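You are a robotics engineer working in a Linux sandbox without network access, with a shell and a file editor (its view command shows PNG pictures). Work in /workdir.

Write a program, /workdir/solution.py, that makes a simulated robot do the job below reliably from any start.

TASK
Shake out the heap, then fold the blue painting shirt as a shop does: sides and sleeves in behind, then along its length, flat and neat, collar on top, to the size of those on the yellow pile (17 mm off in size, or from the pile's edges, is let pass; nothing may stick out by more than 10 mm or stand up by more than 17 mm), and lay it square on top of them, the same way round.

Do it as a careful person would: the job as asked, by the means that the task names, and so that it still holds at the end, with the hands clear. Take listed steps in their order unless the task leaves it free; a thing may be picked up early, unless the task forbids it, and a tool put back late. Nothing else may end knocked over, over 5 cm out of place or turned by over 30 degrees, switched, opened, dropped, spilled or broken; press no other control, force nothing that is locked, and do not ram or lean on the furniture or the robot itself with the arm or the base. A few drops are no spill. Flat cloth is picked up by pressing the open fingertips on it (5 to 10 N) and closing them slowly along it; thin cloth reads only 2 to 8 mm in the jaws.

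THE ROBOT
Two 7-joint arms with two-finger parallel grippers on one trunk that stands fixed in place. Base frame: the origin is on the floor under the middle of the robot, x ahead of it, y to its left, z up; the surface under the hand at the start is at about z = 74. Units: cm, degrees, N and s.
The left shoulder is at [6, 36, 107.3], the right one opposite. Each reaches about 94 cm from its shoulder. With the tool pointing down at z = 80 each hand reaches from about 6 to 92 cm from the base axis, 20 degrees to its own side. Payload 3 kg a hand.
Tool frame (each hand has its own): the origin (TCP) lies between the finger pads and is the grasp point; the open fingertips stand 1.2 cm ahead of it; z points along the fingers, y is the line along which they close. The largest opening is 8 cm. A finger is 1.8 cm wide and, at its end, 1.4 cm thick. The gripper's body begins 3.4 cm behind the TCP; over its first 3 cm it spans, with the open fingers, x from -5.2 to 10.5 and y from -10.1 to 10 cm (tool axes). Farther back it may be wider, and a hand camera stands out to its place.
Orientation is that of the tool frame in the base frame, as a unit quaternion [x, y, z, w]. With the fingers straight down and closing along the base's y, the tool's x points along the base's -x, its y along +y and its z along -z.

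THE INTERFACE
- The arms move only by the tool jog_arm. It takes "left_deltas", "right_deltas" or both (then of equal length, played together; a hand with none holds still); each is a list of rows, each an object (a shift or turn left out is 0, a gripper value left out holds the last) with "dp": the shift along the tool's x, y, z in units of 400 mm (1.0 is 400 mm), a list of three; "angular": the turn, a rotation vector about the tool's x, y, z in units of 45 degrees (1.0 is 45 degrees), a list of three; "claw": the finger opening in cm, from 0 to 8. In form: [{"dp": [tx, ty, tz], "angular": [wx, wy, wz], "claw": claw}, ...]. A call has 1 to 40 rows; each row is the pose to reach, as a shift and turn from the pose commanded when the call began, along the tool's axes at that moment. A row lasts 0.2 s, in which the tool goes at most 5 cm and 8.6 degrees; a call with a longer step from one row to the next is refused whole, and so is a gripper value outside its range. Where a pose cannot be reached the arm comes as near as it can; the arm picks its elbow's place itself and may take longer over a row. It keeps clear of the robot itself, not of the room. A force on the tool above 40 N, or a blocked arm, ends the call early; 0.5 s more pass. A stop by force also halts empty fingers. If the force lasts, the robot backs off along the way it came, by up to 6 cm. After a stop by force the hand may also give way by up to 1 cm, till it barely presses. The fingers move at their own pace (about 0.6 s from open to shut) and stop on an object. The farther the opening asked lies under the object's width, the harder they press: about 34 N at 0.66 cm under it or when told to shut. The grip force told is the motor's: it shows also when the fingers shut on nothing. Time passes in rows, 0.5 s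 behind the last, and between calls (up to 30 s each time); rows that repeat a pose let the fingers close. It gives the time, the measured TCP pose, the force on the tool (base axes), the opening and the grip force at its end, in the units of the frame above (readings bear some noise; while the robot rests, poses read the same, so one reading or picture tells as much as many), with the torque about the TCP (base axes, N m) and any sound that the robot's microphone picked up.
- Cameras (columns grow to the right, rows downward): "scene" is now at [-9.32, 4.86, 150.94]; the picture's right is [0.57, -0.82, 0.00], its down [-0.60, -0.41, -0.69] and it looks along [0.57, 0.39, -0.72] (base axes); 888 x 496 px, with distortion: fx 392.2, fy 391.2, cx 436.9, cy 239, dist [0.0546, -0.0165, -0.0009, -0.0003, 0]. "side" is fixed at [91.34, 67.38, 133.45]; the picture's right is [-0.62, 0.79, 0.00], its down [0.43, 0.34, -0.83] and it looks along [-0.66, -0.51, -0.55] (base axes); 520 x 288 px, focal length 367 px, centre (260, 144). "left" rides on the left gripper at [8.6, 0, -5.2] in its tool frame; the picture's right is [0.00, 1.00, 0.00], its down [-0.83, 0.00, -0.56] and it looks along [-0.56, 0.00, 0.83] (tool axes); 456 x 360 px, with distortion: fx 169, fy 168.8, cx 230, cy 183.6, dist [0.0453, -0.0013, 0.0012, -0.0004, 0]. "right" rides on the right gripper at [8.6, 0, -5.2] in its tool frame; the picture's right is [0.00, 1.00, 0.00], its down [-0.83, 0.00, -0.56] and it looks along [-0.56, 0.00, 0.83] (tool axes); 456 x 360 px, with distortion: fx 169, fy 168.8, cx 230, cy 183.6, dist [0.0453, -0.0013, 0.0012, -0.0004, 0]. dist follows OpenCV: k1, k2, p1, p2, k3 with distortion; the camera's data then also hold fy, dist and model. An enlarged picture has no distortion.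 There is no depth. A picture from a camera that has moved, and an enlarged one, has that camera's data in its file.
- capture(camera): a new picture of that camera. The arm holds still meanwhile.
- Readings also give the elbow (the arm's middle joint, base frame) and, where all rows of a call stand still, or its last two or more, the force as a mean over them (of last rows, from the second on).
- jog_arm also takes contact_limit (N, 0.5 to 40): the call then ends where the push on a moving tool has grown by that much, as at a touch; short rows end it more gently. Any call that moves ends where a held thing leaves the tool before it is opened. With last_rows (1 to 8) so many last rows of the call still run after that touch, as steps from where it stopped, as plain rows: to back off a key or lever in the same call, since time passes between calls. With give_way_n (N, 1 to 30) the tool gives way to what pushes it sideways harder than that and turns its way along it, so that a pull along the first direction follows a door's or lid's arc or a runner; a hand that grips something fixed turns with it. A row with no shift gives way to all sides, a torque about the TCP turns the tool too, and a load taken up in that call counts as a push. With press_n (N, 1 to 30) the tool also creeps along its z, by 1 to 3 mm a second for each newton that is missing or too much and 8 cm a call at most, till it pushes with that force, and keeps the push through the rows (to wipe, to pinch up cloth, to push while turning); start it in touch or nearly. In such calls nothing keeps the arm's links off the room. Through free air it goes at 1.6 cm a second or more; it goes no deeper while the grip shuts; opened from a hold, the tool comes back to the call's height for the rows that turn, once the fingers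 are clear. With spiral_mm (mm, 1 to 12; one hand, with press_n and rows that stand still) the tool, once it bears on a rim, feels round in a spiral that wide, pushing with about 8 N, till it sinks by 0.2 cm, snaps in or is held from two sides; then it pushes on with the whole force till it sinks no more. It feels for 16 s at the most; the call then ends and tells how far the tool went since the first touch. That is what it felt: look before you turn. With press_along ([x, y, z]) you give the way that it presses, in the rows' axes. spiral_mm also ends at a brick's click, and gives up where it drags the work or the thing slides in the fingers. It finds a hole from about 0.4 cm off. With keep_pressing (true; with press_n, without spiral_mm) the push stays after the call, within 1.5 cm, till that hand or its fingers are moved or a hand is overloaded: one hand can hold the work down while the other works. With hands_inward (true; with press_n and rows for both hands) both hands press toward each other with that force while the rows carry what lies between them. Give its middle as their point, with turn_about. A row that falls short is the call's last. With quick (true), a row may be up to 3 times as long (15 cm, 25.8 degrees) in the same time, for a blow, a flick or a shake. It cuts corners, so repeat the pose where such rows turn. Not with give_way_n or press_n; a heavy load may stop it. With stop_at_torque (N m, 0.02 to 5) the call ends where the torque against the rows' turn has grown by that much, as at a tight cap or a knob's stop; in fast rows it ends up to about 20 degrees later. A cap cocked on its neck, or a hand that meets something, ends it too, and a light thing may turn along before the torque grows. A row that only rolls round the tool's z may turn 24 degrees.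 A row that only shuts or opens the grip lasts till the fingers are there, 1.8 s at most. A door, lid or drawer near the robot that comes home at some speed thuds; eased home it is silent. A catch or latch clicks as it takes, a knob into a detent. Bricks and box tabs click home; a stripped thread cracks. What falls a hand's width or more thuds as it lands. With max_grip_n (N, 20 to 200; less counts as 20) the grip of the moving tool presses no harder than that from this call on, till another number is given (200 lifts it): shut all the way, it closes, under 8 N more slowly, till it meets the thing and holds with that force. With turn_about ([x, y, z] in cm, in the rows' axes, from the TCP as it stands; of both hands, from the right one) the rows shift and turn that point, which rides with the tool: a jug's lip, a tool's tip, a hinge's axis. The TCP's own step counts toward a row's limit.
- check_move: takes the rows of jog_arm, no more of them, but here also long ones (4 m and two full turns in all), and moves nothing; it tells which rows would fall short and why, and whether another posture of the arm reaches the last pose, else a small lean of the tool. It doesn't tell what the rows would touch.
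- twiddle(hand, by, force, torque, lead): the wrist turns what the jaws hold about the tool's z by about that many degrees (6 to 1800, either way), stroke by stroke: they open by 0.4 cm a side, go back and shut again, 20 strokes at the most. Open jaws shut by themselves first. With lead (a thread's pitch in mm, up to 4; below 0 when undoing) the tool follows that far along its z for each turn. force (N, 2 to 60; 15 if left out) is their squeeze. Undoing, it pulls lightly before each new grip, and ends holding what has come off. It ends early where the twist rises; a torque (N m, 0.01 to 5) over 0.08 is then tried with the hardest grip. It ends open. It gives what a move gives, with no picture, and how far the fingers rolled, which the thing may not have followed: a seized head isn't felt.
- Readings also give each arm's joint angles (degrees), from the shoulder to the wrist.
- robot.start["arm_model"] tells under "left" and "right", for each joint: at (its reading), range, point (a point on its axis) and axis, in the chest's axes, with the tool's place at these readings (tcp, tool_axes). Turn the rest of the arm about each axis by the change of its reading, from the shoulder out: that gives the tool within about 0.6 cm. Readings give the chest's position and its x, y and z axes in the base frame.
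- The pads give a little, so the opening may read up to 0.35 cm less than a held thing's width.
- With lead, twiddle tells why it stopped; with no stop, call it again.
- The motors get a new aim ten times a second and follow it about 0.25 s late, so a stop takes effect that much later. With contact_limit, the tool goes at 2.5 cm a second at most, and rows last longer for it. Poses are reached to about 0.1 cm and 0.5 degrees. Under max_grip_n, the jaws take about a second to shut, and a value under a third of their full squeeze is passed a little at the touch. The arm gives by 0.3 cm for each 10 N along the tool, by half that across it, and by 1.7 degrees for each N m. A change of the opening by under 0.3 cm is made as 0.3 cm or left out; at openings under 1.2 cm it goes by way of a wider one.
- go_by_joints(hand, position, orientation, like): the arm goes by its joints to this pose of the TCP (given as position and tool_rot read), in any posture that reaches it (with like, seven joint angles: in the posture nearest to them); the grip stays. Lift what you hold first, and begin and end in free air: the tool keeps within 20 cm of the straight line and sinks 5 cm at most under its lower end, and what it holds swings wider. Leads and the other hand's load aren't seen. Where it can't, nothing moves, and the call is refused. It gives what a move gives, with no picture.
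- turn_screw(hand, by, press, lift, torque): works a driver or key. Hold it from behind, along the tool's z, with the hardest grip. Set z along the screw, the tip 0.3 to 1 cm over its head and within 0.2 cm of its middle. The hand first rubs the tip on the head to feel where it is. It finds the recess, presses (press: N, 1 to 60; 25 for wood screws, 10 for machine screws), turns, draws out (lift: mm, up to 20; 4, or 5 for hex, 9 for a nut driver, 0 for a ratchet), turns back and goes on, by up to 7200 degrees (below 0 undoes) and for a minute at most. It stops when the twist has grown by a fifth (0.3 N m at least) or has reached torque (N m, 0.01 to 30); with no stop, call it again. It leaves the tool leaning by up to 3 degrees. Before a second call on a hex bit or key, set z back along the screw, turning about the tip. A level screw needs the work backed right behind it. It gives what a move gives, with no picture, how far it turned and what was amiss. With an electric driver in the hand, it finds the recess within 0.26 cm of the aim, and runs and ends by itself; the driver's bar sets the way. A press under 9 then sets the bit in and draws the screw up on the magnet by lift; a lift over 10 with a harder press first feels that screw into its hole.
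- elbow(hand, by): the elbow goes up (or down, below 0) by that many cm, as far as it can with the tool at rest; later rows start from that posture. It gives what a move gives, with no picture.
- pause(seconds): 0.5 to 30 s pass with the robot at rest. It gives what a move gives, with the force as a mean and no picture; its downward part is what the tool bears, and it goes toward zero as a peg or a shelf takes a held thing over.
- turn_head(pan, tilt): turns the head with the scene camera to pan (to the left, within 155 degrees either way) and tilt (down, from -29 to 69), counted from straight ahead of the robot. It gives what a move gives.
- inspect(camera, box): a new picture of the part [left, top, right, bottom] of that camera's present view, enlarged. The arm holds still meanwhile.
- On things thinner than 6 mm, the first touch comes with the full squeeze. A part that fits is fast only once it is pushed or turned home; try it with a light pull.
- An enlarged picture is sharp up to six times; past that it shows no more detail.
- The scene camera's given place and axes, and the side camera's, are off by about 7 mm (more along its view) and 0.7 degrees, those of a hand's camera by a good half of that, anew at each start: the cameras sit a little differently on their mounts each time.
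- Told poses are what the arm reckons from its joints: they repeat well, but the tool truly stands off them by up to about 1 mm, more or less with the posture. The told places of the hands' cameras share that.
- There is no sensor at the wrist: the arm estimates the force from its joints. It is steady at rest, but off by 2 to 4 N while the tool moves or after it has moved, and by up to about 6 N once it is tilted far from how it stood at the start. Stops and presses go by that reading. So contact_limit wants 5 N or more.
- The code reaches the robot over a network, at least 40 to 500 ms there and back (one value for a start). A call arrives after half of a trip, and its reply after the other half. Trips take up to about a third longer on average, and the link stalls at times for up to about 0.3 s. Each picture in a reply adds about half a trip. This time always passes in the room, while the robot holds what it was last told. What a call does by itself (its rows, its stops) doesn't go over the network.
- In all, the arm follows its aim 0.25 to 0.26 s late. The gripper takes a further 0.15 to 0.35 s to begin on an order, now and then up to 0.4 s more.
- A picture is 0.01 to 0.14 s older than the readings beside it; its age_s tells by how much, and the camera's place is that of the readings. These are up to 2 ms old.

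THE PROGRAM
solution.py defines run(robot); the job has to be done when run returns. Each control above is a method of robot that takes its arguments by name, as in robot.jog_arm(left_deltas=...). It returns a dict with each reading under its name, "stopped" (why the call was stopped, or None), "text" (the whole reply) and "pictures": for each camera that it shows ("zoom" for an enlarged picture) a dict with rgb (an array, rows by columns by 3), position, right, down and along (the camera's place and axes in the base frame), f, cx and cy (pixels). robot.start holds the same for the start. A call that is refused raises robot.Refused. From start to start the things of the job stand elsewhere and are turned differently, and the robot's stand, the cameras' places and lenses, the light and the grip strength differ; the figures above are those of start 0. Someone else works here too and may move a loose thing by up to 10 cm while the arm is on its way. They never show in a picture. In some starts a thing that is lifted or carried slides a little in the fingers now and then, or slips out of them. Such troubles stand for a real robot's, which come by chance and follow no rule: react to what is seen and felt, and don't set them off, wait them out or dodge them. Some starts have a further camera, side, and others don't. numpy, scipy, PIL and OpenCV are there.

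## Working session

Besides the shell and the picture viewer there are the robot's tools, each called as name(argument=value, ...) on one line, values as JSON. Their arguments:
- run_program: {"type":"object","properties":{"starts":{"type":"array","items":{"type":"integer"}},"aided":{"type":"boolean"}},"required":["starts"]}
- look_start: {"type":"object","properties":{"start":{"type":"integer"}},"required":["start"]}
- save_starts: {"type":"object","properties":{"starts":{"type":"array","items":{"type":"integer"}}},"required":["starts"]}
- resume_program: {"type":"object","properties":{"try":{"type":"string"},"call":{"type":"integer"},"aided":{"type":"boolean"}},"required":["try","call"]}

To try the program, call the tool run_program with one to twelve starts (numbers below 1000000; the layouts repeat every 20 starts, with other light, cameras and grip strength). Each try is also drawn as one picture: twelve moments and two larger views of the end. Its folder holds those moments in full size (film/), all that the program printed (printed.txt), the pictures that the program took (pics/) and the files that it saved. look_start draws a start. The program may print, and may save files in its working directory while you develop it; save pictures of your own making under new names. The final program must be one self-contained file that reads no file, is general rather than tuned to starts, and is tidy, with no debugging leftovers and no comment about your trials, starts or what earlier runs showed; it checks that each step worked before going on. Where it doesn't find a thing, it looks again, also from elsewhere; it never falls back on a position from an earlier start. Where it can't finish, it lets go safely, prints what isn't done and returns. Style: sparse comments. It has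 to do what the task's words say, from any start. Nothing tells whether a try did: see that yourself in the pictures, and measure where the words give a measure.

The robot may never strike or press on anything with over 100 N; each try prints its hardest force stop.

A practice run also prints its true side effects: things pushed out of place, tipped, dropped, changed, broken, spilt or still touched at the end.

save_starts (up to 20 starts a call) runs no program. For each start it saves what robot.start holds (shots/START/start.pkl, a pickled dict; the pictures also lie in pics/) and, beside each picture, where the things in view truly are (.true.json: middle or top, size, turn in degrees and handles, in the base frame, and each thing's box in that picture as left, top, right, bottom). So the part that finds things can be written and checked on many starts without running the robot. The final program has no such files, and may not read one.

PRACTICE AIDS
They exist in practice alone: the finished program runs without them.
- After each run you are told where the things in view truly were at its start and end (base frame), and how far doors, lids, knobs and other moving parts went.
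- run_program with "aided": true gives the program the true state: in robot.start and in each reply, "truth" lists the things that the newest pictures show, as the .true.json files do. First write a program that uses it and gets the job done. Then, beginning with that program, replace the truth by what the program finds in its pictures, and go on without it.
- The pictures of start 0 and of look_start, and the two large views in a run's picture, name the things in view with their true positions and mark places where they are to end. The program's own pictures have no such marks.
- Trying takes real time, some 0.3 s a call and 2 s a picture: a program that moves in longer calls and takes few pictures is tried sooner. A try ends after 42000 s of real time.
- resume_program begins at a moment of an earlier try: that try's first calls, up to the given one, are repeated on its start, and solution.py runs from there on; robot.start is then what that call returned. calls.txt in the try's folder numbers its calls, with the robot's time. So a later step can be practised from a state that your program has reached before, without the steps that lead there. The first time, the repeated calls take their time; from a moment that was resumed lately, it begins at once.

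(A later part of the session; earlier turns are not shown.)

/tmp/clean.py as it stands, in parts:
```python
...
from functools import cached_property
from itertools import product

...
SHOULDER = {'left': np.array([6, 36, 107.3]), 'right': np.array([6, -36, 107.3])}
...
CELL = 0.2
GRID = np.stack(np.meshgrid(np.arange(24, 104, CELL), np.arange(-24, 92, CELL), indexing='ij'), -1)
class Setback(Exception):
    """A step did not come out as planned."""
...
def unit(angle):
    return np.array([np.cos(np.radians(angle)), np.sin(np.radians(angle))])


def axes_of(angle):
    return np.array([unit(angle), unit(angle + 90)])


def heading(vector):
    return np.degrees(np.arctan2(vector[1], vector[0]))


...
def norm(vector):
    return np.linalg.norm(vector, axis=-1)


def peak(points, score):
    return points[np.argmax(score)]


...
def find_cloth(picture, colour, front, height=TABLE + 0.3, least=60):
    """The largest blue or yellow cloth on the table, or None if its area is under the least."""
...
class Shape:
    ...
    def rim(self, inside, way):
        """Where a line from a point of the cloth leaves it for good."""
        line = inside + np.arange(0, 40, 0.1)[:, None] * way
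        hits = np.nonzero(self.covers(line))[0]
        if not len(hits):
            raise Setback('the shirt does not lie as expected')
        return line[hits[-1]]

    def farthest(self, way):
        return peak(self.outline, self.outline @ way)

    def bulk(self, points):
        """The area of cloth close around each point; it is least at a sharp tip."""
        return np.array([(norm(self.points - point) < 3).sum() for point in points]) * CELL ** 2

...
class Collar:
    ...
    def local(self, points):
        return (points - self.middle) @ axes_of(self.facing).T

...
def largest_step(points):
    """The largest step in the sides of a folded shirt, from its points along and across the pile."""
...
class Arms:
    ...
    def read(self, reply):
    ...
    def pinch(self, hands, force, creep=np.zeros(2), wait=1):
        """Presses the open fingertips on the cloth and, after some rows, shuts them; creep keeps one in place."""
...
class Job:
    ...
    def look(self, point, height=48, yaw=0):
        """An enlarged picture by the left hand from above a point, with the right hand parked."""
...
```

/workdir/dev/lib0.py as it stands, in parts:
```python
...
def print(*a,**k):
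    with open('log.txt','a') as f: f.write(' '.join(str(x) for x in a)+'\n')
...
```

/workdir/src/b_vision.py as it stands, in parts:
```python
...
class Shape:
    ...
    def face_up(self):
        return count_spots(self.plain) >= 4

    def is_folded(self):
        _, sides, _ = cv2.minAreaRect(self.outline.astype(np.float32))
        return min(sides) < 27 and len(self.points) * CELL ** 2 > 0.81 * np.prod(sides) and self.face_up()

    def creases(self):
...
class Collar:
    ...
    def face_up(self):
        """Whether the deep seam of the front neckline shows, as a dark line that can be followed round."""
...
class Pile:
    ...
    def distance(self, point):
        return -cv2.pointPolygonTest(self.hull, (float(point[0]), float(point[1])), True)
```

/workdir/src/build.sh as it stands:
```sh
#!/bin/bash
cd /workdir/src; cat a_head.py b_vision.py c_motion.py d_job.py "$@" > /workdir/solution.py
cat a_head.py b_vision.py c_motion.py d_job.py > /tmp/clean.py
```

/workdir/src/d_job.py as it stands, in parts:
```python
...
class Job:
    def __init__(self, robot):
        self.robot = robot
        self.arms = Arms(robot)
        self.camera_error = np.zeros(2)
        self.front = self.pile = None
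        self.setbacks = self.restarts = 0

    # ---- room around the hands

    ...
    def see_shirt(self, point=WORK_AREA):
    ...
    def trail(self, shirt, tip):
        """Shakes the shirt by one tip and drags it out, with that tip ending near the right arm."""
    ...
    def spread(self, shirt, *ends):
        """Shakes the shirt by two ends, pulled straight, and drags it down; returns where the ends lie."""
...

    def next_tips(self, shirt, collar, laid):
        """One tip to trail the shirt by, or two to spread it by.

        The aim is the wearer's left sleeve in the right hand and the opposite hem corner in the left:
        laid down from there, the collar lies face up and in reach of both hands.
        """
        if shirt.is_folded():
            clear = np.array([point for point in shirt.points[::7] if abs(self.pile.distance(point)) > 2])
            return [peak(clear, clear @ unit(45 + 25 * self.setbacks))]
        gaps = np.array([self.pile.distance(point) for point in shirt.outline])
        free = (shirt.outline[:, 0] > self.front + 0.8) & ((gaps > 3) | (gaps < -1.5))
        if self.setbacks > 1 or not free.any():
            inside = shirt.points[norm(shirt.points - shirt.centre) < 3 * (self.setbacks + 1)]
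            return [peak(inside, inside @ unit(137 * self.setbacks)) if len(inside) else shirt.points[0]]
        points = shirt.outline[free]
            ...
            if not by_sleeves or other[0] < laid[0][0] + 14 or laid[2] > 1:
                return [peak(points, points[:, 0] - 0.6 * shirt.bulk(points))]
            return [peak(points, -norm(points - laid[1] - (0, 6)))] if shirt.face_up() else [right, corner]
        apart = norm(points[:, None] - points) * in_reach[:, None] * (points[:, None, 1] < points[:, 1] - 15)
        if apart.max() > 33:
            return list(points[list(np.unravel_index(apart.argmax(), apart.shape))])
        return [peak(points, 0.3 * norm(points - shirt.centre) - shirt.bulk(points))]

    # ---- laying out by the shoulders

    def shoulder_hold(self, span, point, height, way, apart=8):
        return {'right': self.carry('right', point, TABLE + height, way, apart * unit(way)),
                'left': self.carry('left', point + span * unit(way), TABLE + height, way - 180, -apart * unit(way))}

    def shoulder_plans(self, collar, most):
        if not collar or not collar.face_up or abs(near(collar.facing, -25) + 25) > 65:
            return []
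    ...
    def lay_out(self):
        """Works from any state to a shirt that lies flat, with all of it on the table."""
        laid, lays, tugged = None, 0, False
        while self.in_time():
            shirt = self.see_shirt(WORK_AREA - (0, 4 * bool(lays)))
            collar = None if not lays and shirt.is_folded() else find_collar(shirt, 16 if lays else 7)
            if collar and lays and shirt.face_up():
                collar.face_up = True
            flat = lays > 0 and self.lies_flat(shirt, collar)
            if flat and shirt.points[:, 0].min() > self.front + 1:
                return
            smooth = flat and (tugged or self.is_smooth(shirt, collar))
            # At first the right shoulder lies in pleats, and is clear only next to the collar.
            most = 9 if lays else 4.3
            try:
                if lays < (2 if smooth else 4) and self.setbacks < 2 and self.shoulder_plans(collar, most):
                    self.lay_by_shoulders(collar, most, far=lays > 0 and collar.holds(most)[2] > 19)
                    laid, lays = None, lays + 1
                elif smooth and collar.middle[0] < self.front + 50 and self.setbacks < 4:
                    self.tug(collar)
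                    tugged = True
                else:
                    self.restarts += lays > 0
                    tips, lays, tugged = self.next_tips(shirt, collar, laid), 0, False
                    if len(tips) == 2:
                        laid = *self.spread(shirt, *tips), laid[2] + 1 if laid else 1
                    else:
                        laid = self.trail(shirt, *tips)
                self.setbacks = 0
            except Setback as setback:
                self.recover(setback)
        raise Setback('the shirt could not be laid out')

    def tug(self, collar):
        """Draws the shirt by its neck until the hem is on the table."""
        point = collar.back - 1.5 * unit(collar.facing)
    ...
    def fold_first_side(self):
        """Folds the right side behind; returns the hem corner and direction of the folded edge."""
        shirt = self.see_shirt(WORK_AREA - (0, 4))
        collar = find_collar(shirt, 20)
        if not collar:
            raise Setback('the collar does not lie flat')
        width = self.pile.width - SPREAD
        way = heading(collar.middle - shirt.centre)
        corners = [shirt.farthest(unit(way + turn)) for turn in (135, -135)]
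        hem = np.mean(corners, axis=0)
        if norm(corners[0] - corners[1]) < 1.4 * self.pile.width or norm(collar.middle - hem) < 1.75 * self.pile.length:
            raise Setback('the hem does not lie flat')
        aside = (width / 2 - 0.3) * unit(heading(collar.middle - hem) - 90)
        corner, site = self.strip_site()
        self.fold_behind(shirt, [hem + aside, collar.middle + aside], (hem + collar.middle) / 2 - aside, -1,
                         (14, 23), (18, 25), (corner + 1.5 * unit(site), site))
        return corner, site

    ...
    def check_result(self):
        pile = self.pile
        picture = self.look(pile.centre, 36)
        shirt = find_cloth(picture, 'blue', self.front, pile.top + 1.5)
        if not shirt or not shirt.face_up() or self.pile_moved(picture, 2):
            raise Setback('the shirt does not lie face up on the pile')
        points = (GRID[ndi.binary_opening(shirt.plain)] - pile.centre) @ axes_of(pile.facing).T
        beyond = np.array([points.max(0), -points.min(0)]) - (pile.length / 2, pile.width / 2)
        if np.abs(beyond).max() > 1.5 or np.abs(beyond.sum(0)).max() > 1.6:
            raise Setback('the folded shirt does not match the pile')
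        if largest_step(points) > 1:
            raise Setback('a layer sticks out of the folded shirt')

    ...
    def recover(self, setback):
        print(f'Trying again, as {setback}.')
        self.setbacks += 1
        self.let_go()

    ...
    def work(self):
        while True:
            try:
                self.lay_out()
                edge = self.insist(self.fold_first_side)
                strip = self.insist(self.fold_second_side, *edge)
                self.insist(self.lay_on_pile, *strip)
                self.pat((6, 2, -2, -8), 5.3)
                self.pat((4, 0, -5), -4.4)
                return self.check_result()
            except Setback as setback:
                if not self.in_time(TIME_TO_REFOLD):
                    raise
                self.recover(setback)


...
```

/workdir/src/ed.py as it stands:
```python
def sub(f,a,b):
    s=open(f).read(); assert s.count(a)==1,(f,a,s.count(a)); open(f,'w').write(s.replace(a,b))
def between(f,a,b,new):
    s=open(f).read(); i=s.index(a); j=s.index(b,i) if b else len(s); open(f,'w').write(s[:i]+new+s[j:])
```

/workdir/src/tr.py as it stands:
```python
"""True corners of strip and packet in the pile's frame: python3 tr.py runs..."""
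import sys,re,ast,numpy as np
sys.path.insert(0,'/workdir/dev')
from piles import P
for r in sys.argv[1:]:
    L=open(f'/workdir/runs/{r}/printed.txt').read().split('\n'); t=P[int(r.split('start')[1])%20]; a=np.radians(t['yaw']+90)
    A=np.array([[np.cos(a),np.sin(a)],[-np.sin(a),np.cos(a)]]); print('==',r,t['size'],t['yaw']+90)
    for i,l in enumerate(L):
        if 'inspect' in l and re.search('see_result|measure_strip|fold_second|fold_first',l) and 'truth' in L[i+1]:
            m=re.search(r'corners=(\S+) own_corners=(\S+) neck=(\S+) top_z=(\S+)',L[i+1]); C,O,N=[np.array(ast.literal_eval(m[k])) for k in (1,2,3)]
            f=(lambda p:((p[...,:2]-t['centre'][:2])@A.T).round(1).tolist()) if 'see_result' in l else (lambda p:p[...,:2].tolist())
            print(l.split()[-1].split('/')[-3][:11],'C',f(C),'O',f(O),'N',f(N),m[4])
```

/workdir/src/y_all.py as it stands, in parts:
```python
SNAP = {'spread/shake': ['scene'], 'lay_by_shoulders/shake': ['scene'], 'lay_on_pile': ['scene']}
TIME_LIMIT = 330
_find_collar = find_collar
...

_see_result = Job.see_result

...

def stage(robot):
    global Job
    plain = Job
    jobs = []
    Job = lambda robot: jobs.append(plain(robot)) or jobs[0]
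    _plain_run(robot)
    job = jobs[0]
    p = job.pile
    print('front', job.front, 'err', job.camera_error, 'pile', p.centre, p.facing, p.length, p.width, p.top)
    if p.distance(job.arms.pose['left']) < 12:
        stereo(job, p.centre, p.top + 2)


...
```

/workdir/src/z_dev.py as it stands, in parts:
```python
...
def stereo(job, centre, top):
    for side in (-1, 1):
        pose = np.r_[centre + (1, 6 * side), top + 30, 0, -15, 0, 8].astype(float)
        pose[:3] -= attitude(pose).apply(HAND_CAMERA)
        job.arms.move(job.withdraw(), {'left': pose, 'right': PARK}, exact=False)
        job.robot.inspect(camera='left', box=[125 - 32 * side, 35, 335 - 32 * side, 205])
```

```bash
cd /workdir/src; cat > /tmp/e.py <<'E'
from ed import *
y='y_all.py'
sub(y,'TIME_LIMIT = 330','TIME_LIMIT = 760\nFORCE = [1]')
between(y,'_see_result = Job.see_result','def stage','''_check_result, _pat, _largest_step = Job.check_result, Job.pat, largest_step


def check_result(self):
    pile = self.pile
    shirt = find_cloth(self.look(pile.centre, 36), 'blue', self.front, pile.top + 1.5)
    if shirt:
        points = (GRID[ndi.binary_opening(shirt.plain)] - pile.centre) @ axes_of(pile.facing).T
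        print('   beyond', (np.array([points.max(0), -points.min(0)]) - (pile.length / 2, pile.width / 2)).round(1).tolist(), 'step %.1f' % largest_step(points))


def pat(self, places, across):
    check_result(self)
    _pat(self, places, across)


def final_check(self):
    check_result(self)
    _check_result(self)
    print('   beyond: accepted')
    if FORCE:
        FORCE.pop()
        stereo(self, self.pile.centre, self.pile.top + 2)
        raise Setback('this is a forced refold')


Job.check_result, Job.pat = final_check, pat


''')
E
PYTHONPATH=. python3 /tmp/e.py; sed -i "s/'see_result'/'check_result'/" mock3.py; sed -i "s/see_result/_result/g" fin.py tr.py; ./build.sh z_dev.py y_all.py; cat /tmp/clean.py > /tmp/forced.py; cat >> /tmp/forced.py <<'E'

_c, FORCE = Job.check_result, [1]
def chk(self):
    try: _c(self)
    except Setback as s: print('check:', s)
    if FORCE:
        FORCE.pop(); raise Setback('forced')
Job.check_result = chk
E
(SOL=/tmp/forced.py timeout 550 python3 mock3.py wp 3 > /tmp/m1.txt 2>&1 &  SOL=/tmp/forced.py timeout 550 python3 mock3.py wp 17 > /tmp/m2.txt 2>&1; wait); cat /tmp/m1.txt /tmp/m2.txt
```

```text
== seed 3 time 804 |0 l[12,-43] trail |1 l[14,-17] trail |2 l[-23,-12] r[16,-16] spread |3 l[-14,-44] r[19,-11] spread |4 l[-11,-4] r[7,-3] lay_by_shoulders |5 l[-11,-4] r[10,-4] lay_by_shoulders |6 l[0,-2] tug |7 |8 l[6,-3] r[6,-42] fold_behind |9 l[-8,-5] r[-8,-42] fold_behind |10 l[-8,-24] rNone |11 l[-7,-23] r[5,-23] lay_on_pile |12 |13 |14 |15 l[-11,-26] trail |16 l[22,-11] r[-10,-26] spread |17 l[14,-44] trail |18 l[-10,-4] rNone |19 l[-13,-42] trail |20 l[23,-13] r[-13,-42] spread |21 l[22,-13] trail |22 l[-14,-42] r[23,-12] spread |23 l[-11,-4] r[7,-3] lay_by_shoulders |24 l[-11,-4] r[10,-4] lay_by_shoulders |25 l[-15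,-40] r[13,-14] spread |26 l[-11,-4] r[7,-3] lay_by_shoulders |27 l[-11,-4] r[11,-4] lay_by_shoulders |28 l[-15,-40] r[13,-14] spread |29 l[-11,-4] r[7,-3] lay_by_shoulders |30 l[-11,-4] r[12,-5] lay_by_shoulders |31 l[0,-2] tug |32 |33
    a pinch caught nothing. / check: the folded shirt does not match the pile / forced. / a pinch caught nothing. / Not done: the hem does not lie flat. / 
    GAP insist/fold_second_side/fold_behind -2.7
    GAP insist/fold_second_side/fold_behind/release -1.3
    check lay_on_pile {'left': (0.7, 1.9, 10, [13.0, 34.0, 15.0, 143.0, 8.0, -33.0, -78.0])} gap 2.5
    check lay_on_pile {'left': (0.7, 1.9, 10, [11.0, 34.0, 17.0, 142.0, 10.0, -33.0, -80.0])} gap 2.1
    GAP pat -6.3
    GAP pat -3.5
    GAP pat -3.8
times [804] mean 804.0
== seed 17 time 877 |0 l[9,-42] trail |1 l[-5,-1] r[8,-41] spread |2 l[22,-11] trail |3 l[-23,-12] r[23,-12] spread |4 l[-15,-38] rNone |5 l[-14,-38] r[22,-12] spread |6 l[-11,-4] r[7,-3] lay_by_shoulders |7 lNone r[10,-4] |8 lNone r[10,-4] |9 l[0,-1] tug |10 |11 l[8,-9] r[6,-42] fold_behind |12 l[-7,-3] r[-7,-42] fold_behind |13 l[-5,-24] r[4,-24] lay_on_pile |14 |15 |16 |17 |18 |19 |20 l[-3,-22] trail |21 l[-13,-43] trail |22 l[2,-1] r[-14,-42] spread |23 l[5,-1] trail |24 l[-14,-44] r[5,-1] spread |25 l[14,-44] r[4,-1] spread |26 l[-23,-13] trail |27 l[14,-42] r[-24,-11] spread |28 l[22,-11] trail |29 l[-14,-44] r[22,-10] spread |30 l[-11,-4] rNone |31 l[-11,-4] r[7,-3] lay_by_shoulders |32 l[-11,-4] r[12,-5] lay_by_shoulders |33 l[0,-1] tug |34 |35 l[7,-3] r[6,-42] fold_behind |36 l[-8,-5] r[-8,-42] fold_behind |37 l[-7,-23] rNone |38 l[-7,-23] r[5,-23] lay_on_pile |39
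    a pinch caught nothing. / a pinch caught nothing. / a pinch caught nothing. / check: the folded shirt does not match the pile / forced. / the hands cannot reach the next grip. / a pinch caught nothing. / a pinch caught nothing. / check: the folded shirt does not match the pile / The folded shirt lies on the pile. / 
    GAP insist/fold_second_side/fold_behind -2.1
    GAP insist/fold_second_side/fold_behind/release -0.6
    GAP insist/lay_on_pile/descend -1.4
    GAP insist/lay_on_pile/pinch -1.8
    GAP insist/lay_on_pile -0.9
    GAP insist/lay_on_pile -0.4
    GAP insist/lay_on_pile -0.4
    GAP pat -4.7
    GAP pat -1.0
    GAP pat -1.6
    SHORT lay_out/trail/descend {'left': (0.0, 4.8, 18, [34.0, 8.0, -39.0, 146.0, 10.0, 30.0, 119.0])}
    SHORT lay_out/trail/descend {'left': (0.0, 5.1, 1, [-8.0, 6.0, -30.0, 143.0, 2.0, 34.0, 119.0])}
times [877] mean 877.0
```

```bash
cd /workdir/src; cp /workdir/dev/m3.jpg /workdir/dev/v.jpg
```

```text
(no output)
```

View /workdir/dev/v.jpg

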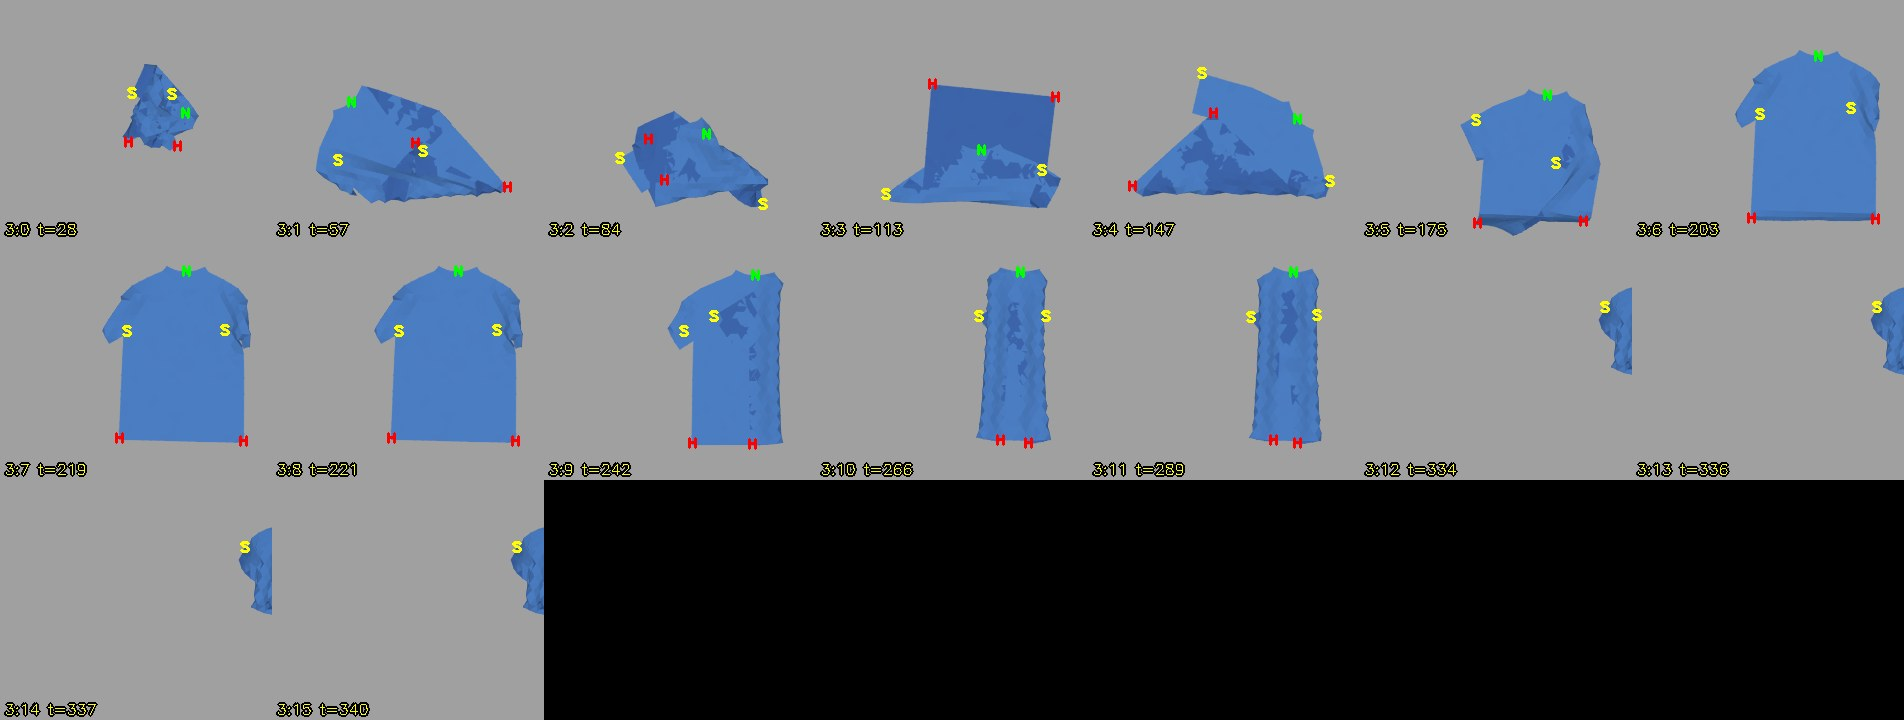

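```bash
cd /workdir/src; cat > /tmp/e.py <<'E'
from ed import *
d='d_job.py'; b='b_vision.py'; y='y_all.py'
sub(b,'''    def is_folded(self):
        _, sides, _ = cv2.minAreaRect(self.outline.astype(np.float32))
        return min(sides) < 27 and len(self.points) * CELL ** 2 > 0.81 * np.prod(sides) and self.face_up()
''','''    def is_oblong(self):
        _, sides, _ = cv2.minAreaRect(self.outline.astype(np.float32))
        return min(sides) < 27 and len(self.points) * CELL ** 2 > 0.83 * np.prod(sides)
''')
sub(d,'        if shirt.is_folded():','        if self.is_folded(shirt):')
sub(d,'not lays and shirt.is_folded()','not lays and self.is_folded(shirt)')
sub(d,'''    def next_tips(self''','''    def is_folded(self, shirt):
        return self.pile.distance(shirt.centre) < 0 or shirt.is_oblong() and shirt.face_up()

    def next_tips(self''')
sub(d,'def check_result(self):','def check_result(self, slack=0.0):')
sub(d,'''> 1.5 or np.abs(beyond.sum(0)).max() > 1.6:''','''> 1.5 + slack or np.abs(beyond.sum(0)).max() > 1.6 + slack:''')
sub(d,'largest_step(points) > 1:','largest_step(points) > 1 + slack:')
sub(d,'''                self.pat((6, 2''','''                self.check_result(slack=0.7)
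                self.pat((6, 2''')
between(y,'def pat(self, places','Job.check_result, Job.pat','''def pat(self, places, across):
    if across < 0:
        check_result(self)
    _pat(self, places, across)


def final_check(self, slack=0):
    check_result(self)
    _check_result(self, slack)
    if not slack:
        print('   beyond: accepted')
        if FORCE:
            FORCE.pop()
            stereo(self, self.pile.centre, self.pile.top + 2)
            raise Setback('this is a forced refold')


''')
E
PYTHONPATH=. python3 /tmp/e.py; ./build.sh z_dev.py y_all.py; cat /tmp/clean.py > /tmp/forced.py; cat >> /tmp/forced.py <<'E'

_c, FORCE = Job.check_result, [1]
def chk(self, slack=0):
    try: _c(self, slack)
    except Setback as s: print('check:', s)
    if FORCE and not slack:
        FORCE.pop(); raise Setback('forced')
Job.check_result = chk
E
(SOL=/tmp/forced.py timeout 570 python3 mock3.py w 3 12 > /tmp/m1.txt 2>&1 &  SOL=/tmp/forced.py timeout 570 python3 mock3.py w 17 6 > /tmp/m2.txt 2>&1; wait); cat /tmp/m1.txt /tmp/m2.txt
```

```text
== seed 3 time 724 |0 l[12,-43] trail |1 l[14,-17] trail |2 l[-23,-12] r[16,-16] spread |3 l[-14,-44] r[19,-11] spread |4 l[-11,-4] r[7,-3] lay_by_shoulders |5 l[-11,-4] r[10,-4] lay_by_shoulders |6 l[0,-2] tug |7 |8 l[6,-3] r[6,-42] fold_behind |9 l[-8,-5] r[-8,-42] fold_behind |10 l[-8,-24] rNone |11 l[-7,-23] r[5,-23] lay_on_pile |12 |13 |14 |15 |16 l[-11,-26] trail |17 l[22,-11] r[-10,-25] spread |18 l[14,-44] trail |19 l[-5,-1] rNone |20 l[-6,-2] r[13,-43] spread |21 l[-22,-11] r[14,-42] spread |22 l[23,-13] trail |23 l[-15,-41] r[22,-11] spread |24 l[-11,-4] r[7,-3] lay_by_shoulders |25 l[-11,-4] r[10,-4] lay_by_shoulders |26 l[0,-1] tug |27 |28 l[7,-3] r[6,-42] fold_behind |29 l[-9,-5] r[-8,-42] fold_behind |30 l[-7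,-23] r[5,-23] lay_on_pile |31 |32
    a pinch caught nothing. / check: the folded shirt does not match the pile / check: the folded shirt does not match the pile / forced. / a pinch caught nothing. / check: the folded shirt does not match the pile / check: the folded shirt does not match the pile / The folded shirt lies on the pile. / 
    GAP insist/fold_second_side/fold_behind -2.7
    GAP insist/fold_second_side/fold_behind/release -1.3
    check lay_on_pile {'left': (0.7, 1.9, 10, [13.0, 34.0, 15.0, 143.0, 8.0, -33.0, -78.0])} gap 2.5
    check lay_on_pile {'left': (0.7, 1.9, 10, [11.0, 34.0, 17.0, 142.0, 10.0, -33.0, -80.0])} gap 2.1
    GAP insist/fold_second_side/fold_behind -2.9
    GAP insist/fold_second_side/fold_behind/release -1.8
    check lay_on_pile {'left': (0.8, 2.1, 10, [12.0, 34.0, 15.0, 143.0, 9.0, -33.0, -78.0])} gap 1.2
== seed 12 time 672 |0 l[-14,-24] trail |1 l[23,-13] r[-19,-11] spread |2 l[23,-13] trail |3 l[-13,-42] r[23,-12] spread |4 l[-11,-4] r[8,-4] lay_by_shoulders |5 l[-11,-4] r[11,-4] lay_by_shoulders |6 l[0,-2] tug |7 |8 l[8,-6] r[6,-42] fold_behind |9 l[-7,-3] r[-7,-42] fold_behind |10 l[-7,-23] r[7,-23] lay_on_pile |11 |12 |13 |14 |15 |16 |17 |18 l[-12,-37] trail |19 l[23,-12] r[-11,-38] spread |20 l[21,-14] trail |21 l[-23,-12] r[23,-12] spread |22 l[-15,-38] r[23,-12] spread |23 l[-11,-4] r[7,-3] lay_by_shoulders |24 l[-11,-4] r[10,-4] lay_by_shoulders |25 l[0,-2] tug |26 |27 lNone r[6,-42] |28 l[7,-3] r[6,-42] fold_behind |29 l[-10,-5] r[-8,-42] fold_behind |30 l[-9,-24] r[5,-23] lay_on_pile |31 |32
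    check: a layer sticks out of the folded shirt / check: the folded shirt does not match the pile / forced. / the hands cannot reach the next grip. / a pinch caught nothing. / check: the folded shirt does not match the pile / check: the folded shirt does not match the pile / The folded shirt lies on the pile. / 
    SHORT lay_out/trail/descend {'left': (0.1, 5.1, 2, [12.0, 8.0, -48.0, 148.0, 11.0, 28.0, 119.0])}
    GAP insist/fold_second_side/fold_behind -1.6
    GAP insist/fold_second_side/fold_behind/release -0.5
    check lay_on_pile {'left': (3.2, 9.1, 10, [46.0, 29.0, -1.0, 154.0, 10.0, -33.0, -62.0])} gap 2.4
    GAP insist/fold_second_side/fold_behind -2.7
    GAP insist/fold_second_side/fold_behind/release -1.4
    check lay_on_pile {'left': (3.4, 10.1, 11, [39.0, 29.0, 3.0, 156.0, 10.0, -33.0, -65.0])} gap 5.0
times [724, 672] mean 698.0
== seed 17 time 1221 |0 l[9,-42] trail |1 l[-5,-1] r[8,-41] spread |2 l[22,-11] trail |3 l[-23,-12] r[23,-12] spread |4 l[-15,-38] rNone |5 l[-14,-38] r[22,-12] spread |6 l[-11,-4] r[7,-3] lay_by_shoulders |7 lNone r[10,-4] |8 lNone r[10,-4] |9 l[0,-1] tug |10 |11 l[8,-9] r[6,-42] fold_behind |12 l[-7,-3] r[-7,-42] fold_behind |13 l[-5,-24] r[4,-24] lay_on_pile |14 |15 |16 |17 |18 l[-8,-2] trail |19 l[-13,-43] r[-4,-2] spread |20 l[14,-44] r[-2,-1] spread |21 l[-14,-44] trail |22 l[5,-1] r[-14,-43] spread |23 l[6,-2] trail |24 l[7,-43] r[4,-1] spread |25 l[8,-43] trail |26 l[-5,-1] r[14,-44] spread |27 l[-14,-44] trail |28 l[6,-2] rNone |29 l[5,-2] r[-14,-43] spread |30 l[7,-3] trail |31 l[14,-44] r[7,-2] spread |32 l[13,-43] trail |33 l[-22,-11] r[14,-43] spread |34 l[22,-15] trail |35 l[-22,-11] r[22,-14] spread |36 lNone r[23,-13] |37 l[-13,-42] r[23,-13] spread |38 lNone r[7,-3] |39 l[-10,-5] r[7,-3] lay_by_shoulders |40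 l[-10,-6] r[11,-4] lay_by_shoulders |41 l[-5,-3] tug |42 l[-7,-3] r[15,-44] spread |43 l[-23,-13] r[14,-43] spread |44 l[23,-13] trail |45 l[-23,-14] r[23,-12] spread |46 l[-14,-44] r[23,-12] spread |47 l[-11,-4] rNone |48 l[-11,-4] r[7,-3] lay_by_shoulders
    a pinch caught nothing. / a pinch caught nothing. / a pinch caught nothing. / check: the folded shirt does not match the pile / check: the folded shirt does not match the pile / forced. / a pinch caught nothing. / a pinch caught nothing. / a pinch caught nothing. / a pinch caught nothing. / Not done: the shirt could not be laid out. / 
    GAP insist/fold_second_side/fold_behind -2.1
    GAP insist/fold_second_side/fold_behind/release -0.6
    GAP insist/lay_on_pile/descend -1.4
    GAP insist/lay_on_pile/pinch -1.8
    GAP insist/lay_on_pile -0.9
    GAP insist/lay_on_pile -0.4
    GAP insist/lay_on_pile -0.4
    SHORT lay_out/trail {'left': (0.0, 2.7, 4, [-76.0, -4.0, 31.0, 142.0, 3.0, 42.0, -209.0])}
```

```bash
cd /workdir/src; cp /tmp/clean.py /tmp/old.py; cat > /tmp/e.py <<'E'
from ed import *
d='d_job.py'
between(d,'    def is_folded(self, shirt):','    # ---- laying out by the shoulders','''    def free_rim(self, shirt):
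        """The points of the outline where there is a level place to pinch."""
        gaps = np.array([self.pile.distance(point) for point in shirt.outline])
        return shirt.outline[(shirt.outline[:, 0] > self.front + 0.8) & ((gaps > 3) | (gaps < -1.5))]

    def next_tips(self, shirt, collar, laid):
        """One tip to trail the shirt by, or two to spread it by.

        The aim is the wearer's left sleeve in the right hand and the opposite hem corner in the left:
        laid down from there, the collar lies face up and in reach of both hands.
        """
        points = self.free_rim(shirt)
        if self.setbacks > 1 or not len(points):
            inside = shirt.points[norm(shirt.points - shirt.centre) < 3 * (self.setbacks + 1)]
            return [peak(inside, inside @ unit(137 * self.setbacks)) if len(inside) else shirt.points[0]]
        in_reach = norm(points - SHOULDER['right'][:2]) < 82
        if collar:
            up, across = collar.local(shirt.outline).T
            sleeve = peak(shirt.outline, across * (-1 if collar.face_up else 1) - 0.4 * np.abs(up + 13))
            if 19 < norm(sleeve - collar.middle) < 32:
                index = np.argmin(norm(points - sleeve))
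                sleeve = points[index]
                corner = peak(points, norm(points - sleeve) * (norm(points - collar.middle) > 32))
                wide = in_reach[index] and corner[1] > sleeve[1] + 25 and norm(corner - sleeve) > 38
                return [sleeve, corner] if wide else [sleeve]
        if laid:
            right = peak(points, -norm(points - laid[0] + (0, 6)))
            corner, other = (peak(points, points @ unit(way)) for way in (40, -40))
            by_sleeves = abs(norm(corner - other) - 30) < 3.5 and abs(heading(corner - other) - 90) < 18
            if not by_sleeves or other[0] < laid[0][0] + 14 or laid[2] > 1:
                return [peak(points, points @ unit(next(self.guesses)) - 0.6 * shirt.bulk(points))]
            return [peak(points, -norm(points - laid[1] - (0, 6)))] if shirt.face_up() else [right, corner]
        apart = norm(points[:, None] - points) * in_reach[:, None] * (points[:, None, 1] < points[:, 1] - 15)
        if apart.max() > 33:
            return list(points[list(np.unravel_index(apart.argmax(), apart.shape))])
        return [peak(points, 0.3 * norm(points - shirt.centre) - shirt.bulk(points))]

    def is_folded(self, shirt):
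        return self.pile.distance(shirt.centre) < 0 or shirt.is_oblong() and shirt.face_up()

    def unfold(self, shirt):
        """Shakes a folded shirt out from the corner of its collar, then from the sleeve that this brings out."""
        facing = self.pile.facing if self.pile.distance(shirt.centre) < 0 else 4
        self.trail(shirt, shirt.rim(shirt.centre + 4.5 * unit(facing - 90), unit(facing)))
        shirt = self.see_shirt()
        tips = self.next_tips(shirt, None, None)
        if len(tips) == 2:
            self.spread(shirt, *tips)
            shirt = self.see_shirt()
            self.trail(shirt, shirt.farthest(unit(-40)))

''')
sub(d,'collar = None if not lays and self.is_folded(shirt) else find_collar','collar = find_collar')
sub(d,'''                if lays < (2 if smooth''','''                if not lays and self.setbacks < 4 and self.is_folded(shirt):
                    laid = self.unfold(shirt)
                elif lays < (2 if smooth''')
sub(d,'''        self.setbacks = self.restarts = 0
''','''        self.setbacks = self.restarts = 0
        self.guesses = cycle((0, -40, 40))
''')
sub(d,'''                self.recover(setback)


def run''','''                self.recover(setback)
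                self.setbacks = min(self.setbacks, 1)


def run''')
sub('a_head.py','from itertools import product','from itertools import cycle, product')
E
PYTHONPATH=. python3 /tmp/e.py; sed -i 's/TIME_LIMIT = 760/TIME_LIMIT = 780/' y_all.py; ./build.sh z_dev.py y_all.py; cat /tmp/clean.py > /tmp/forced.py; cat >> /tmp/forced.py <<'E'

_c, FORCE = Job.check_result, [1]
def chk(self, slack=0):
    try: _c(self, slack)
    except Setback as s: print('check:', s)
    if FORCE and not slack:
        FORCE.pop(); raise Setback('forced')
Job.check_result = chk
E
(SOL=/tmp/forced.py timeout 570 python3 mock3.py w 3 > /tmp/m1.txt 2>&1 &  SOL=/tmp/forced.py timeout 570 python3 mock3.py w 17 > /tmp/m2.txt 2>&1; wait); cat /tmp/m1.txt /tmp/m2.txt | grep -v GAP
```

```text
== seed 3 time 670 |0 l[12,-43] trail |1 l[14,-17] trail |2 l[-23,-12] r[16,-16] spread |3 l[-14,-44] r[19,-11] spread |4 l[-11,-4] r[7,-3] lay_by_shoulders |5 l[-11,-4] r[10,-4] lay_by_shoulders |6 l[0,-2] tug |7 |8 l[6,-3] r[6,-42] fold_behind |9 l[-8,-5] r[-8,-42] fold_behind |10 l[-8,-24] rNone |11 l[-7,-23] r[5,-23] lay_on_pile |12 |13 |14 |15 |16 l[3,-24] trail |17 |18 l[-22,-11] trail |19 l[22,-11] r[-23,-13] spread |20 l[23,-12] trail |21 lNone r[23,-12] |22 l[-12,-43] r[22,-13] spread |23 l[-11,-4] r[7,-3] lay_by_shoulders |24 l[-11,-4] r[12,-5] lay_by_shoulders |25 l[0,-3] tug |26 |27 l[7,-3] r[6,-42] fold_behind |28 l[-8,-5] r[-8,-42] fold_behind |29 l[-7,-23] r[5,-23] lay_on_pile |30 |31
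    a pinch caught nothing. / check: the folded shirt does not match the pile / check: the folded shirt does not match the pile / forced. / a pinch caught nothing. / check: the folded shirt does not match the pile / check: the folded shirt does not match the pile / The folded shirt lies on the pile. / 
    check lay_on_pile {'left': (0.7, 1.9, 10, [13.0, 34.0, 15.0, 143.0, 8.0, -33.0, -78.0])} gap 2.5
    check lay_on_pile {'left': (0.7, 1.9, 10, [11.0, 34.0, 17.0, 142.0, 10.0, -33.0, -80.0])} gap 2.1
    check trail {'left': (1.1, 21.0, 3, [69.0, 80.0, -79.0, 73.0, 78.0, 82.0, 119.0])} gap 15.9
    check trail {'left': (4.4, 38.0, 4, [75.0, 77.0, -78.0, 88.0, 83.0, 75.0, 119.0])} gap 16.8
    check trail {'left': (9.1, 33.0, 5, [30.0, 49.0, 8.0, 96.0, 103.0, -12.0, 119.0])} gap 16.4
    check lay_on_pile {'left': (0.7, 1.8, 10, [12.0, 34.0, 16.0, 142.0, 8.0, -33.0, -79.0])} gap 2.4
times [670] mean 670.0
== seed 17 time 999 |0 l[9,-42] trail |1 l[-5,-1] r[8,-41] spread |2 l[22,-11] trail |3 l[-23,-12] r[23,-12] spread |4 l[-15,-38] rNone |5 l[-14,-38] r[22,-12] spread |6 l[-11,-4] r[7,-3] lay_by_shoulders |7 lNone r[10,-4] |8 lNone r[10,-4] |9 l[0,-1] tug |10 |11 l[8,-9] r[6,-42] fold_behind |12 l[-7,-3] r[-7,-42] fold_behind |13 l[-5,-24] r[4,-24] lay_on_pile |14 |15 |16 |17 |18 l[2,-18] trail |19 |20 l[-4,-1] trail |21 l[-15,-41] r[-5,-2] spread |22 l[22,-11] trail |23 l[-19,-24] r[23,-12] spread |24 l[14,-44] trail |25 l[-5,-1] r[14,-43] spread |26 l[-23,-13] r[14,-43] spread |27 l[23,-13] trail |28 l[-23,-13] r[22,-11] spread |29 l[-15,-41] rNone |30 l[8,-43] trail |31 l[-4,-1] r[8,-42] spread |32 l[-22,-11] r[13,-42] spread |33 l[23,-13] trail |34 l[-15,-41] r[22,-11] spread |35 l[-11,-4] r[7,-3] lay_by_shoulders |36 lNone r[12,-5] |37 l[-11,-4] rNone |38 l[0,-2] tug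 |39 |40 l[6,-4] r[6,-42] fold_behind |41 l[-8,-5] r[-8,-42] fold_behind |42 l[-8,-24] r[6,-23] lay_on_pile |43 |44
    a pinch caught nothing. / a pinch caught nothing. / a pinch caught nothing. / check: the folded shirt does not match the pile / check: the folded shirt does not match the pile / forced. / a pinch caught nothing. / a pinch caught nothing. / a pinch caught nothing. / The folded shirt lies on the pile. / 
    check fold_behind {} gap -3.9
times [999] mean 999.0
```

```bash
cd /workdir/src; mkdir -p /workdir/dev/src_032; cp *.py *.sh /workdir/dev/src_032/; cp /tmp/clean.py /tmp/new.py; nohup sh -c 'SOL=/tmp/new.py nice python3 mock3.py f $(seq 100 129) > /tmp/pol_new.txt 2>&1; SOL=/tmp/old.py nice python3 mock3.py f $(seq 100 129) > /tmp/pol_old.txt 2>&1' >/dev/null 2>&1 &
python3 -c "import ast;ast.parse(open('/workdir/solution.py').read())"; tail -60 /workdir/solution.py
```

```text
          loose and (round(loose.misfit, 1), bool(loose.face_up), [len(s) / 4 for s in loose.shoulders], np.round(loose.middle).tolist(), round(loose.facing)))
    return best


_check_result, _pat, _largest_step = Job.check_result, Job.pat, largest_step


def check_result(self):
    pile = self.pile
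    shirt = find_cloth(self.look(pile.centre, 36), 'blue', self.front, pile.top + 1.5)
    if shirt:
        points = (GRID[ndi.binary_opening(shirt.plain)] - pile.centre) @ axes_of(pile.facing).T
        print('   beyond', (np.array([points.max(0), -points.min(0)]) - (pile.length / 2, pile.width / 2)).round(1).tolist(), 'step %.1f' % largest_step(points))


def pat(self, places, across):
    if across < 0:
        check_result(self)
    _pat(self, places, across)


def final_check(self, slack=0):
    check_result(self)
    _check_result(self, slack)
    if not slack:
        print('   beyond: accepted')
        if FORCE:
            FORCE.pop()
            stereo(self, self.pile.centre, self.pile.top + 2)
            raise Setback('this is a forced refold')


Job.check_result, Job.pat = final_check, pat


def stage(robot):
    global Job
    plain = Job
    jobs = []
    Job = lambda robot: jobs.append(plain(robot)) or jobs[0]
    _plain_run(robot)
    job = jobs[0]
    p = job.pile
    print('front', job.front, 'err', job.camera_error, 'pile', p.centre, p.facing, p.length, p.width, p.top)
    if p.distance(job.arms.pose['left']) < 12:
        stereo(job, p.centre, p.top + 2)


_is_smooth = Job.is_smooth


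def is_smooth(self, shirt, collar):
    creases = shirt.creases()
    local = collar.local(creases[creases[:, 0] > self.front + 1])
    print('   creases %.0f' % (((np.abs(local[:, 1]) < 12.5) & (norm(local) > 8.5)).sum() * CELL ** 2))
    return _is_smooth(self, shirt, collar)


Job.is_smooth = is_smooth
SNAP = {'lay_on_pile': ['scene']}
```

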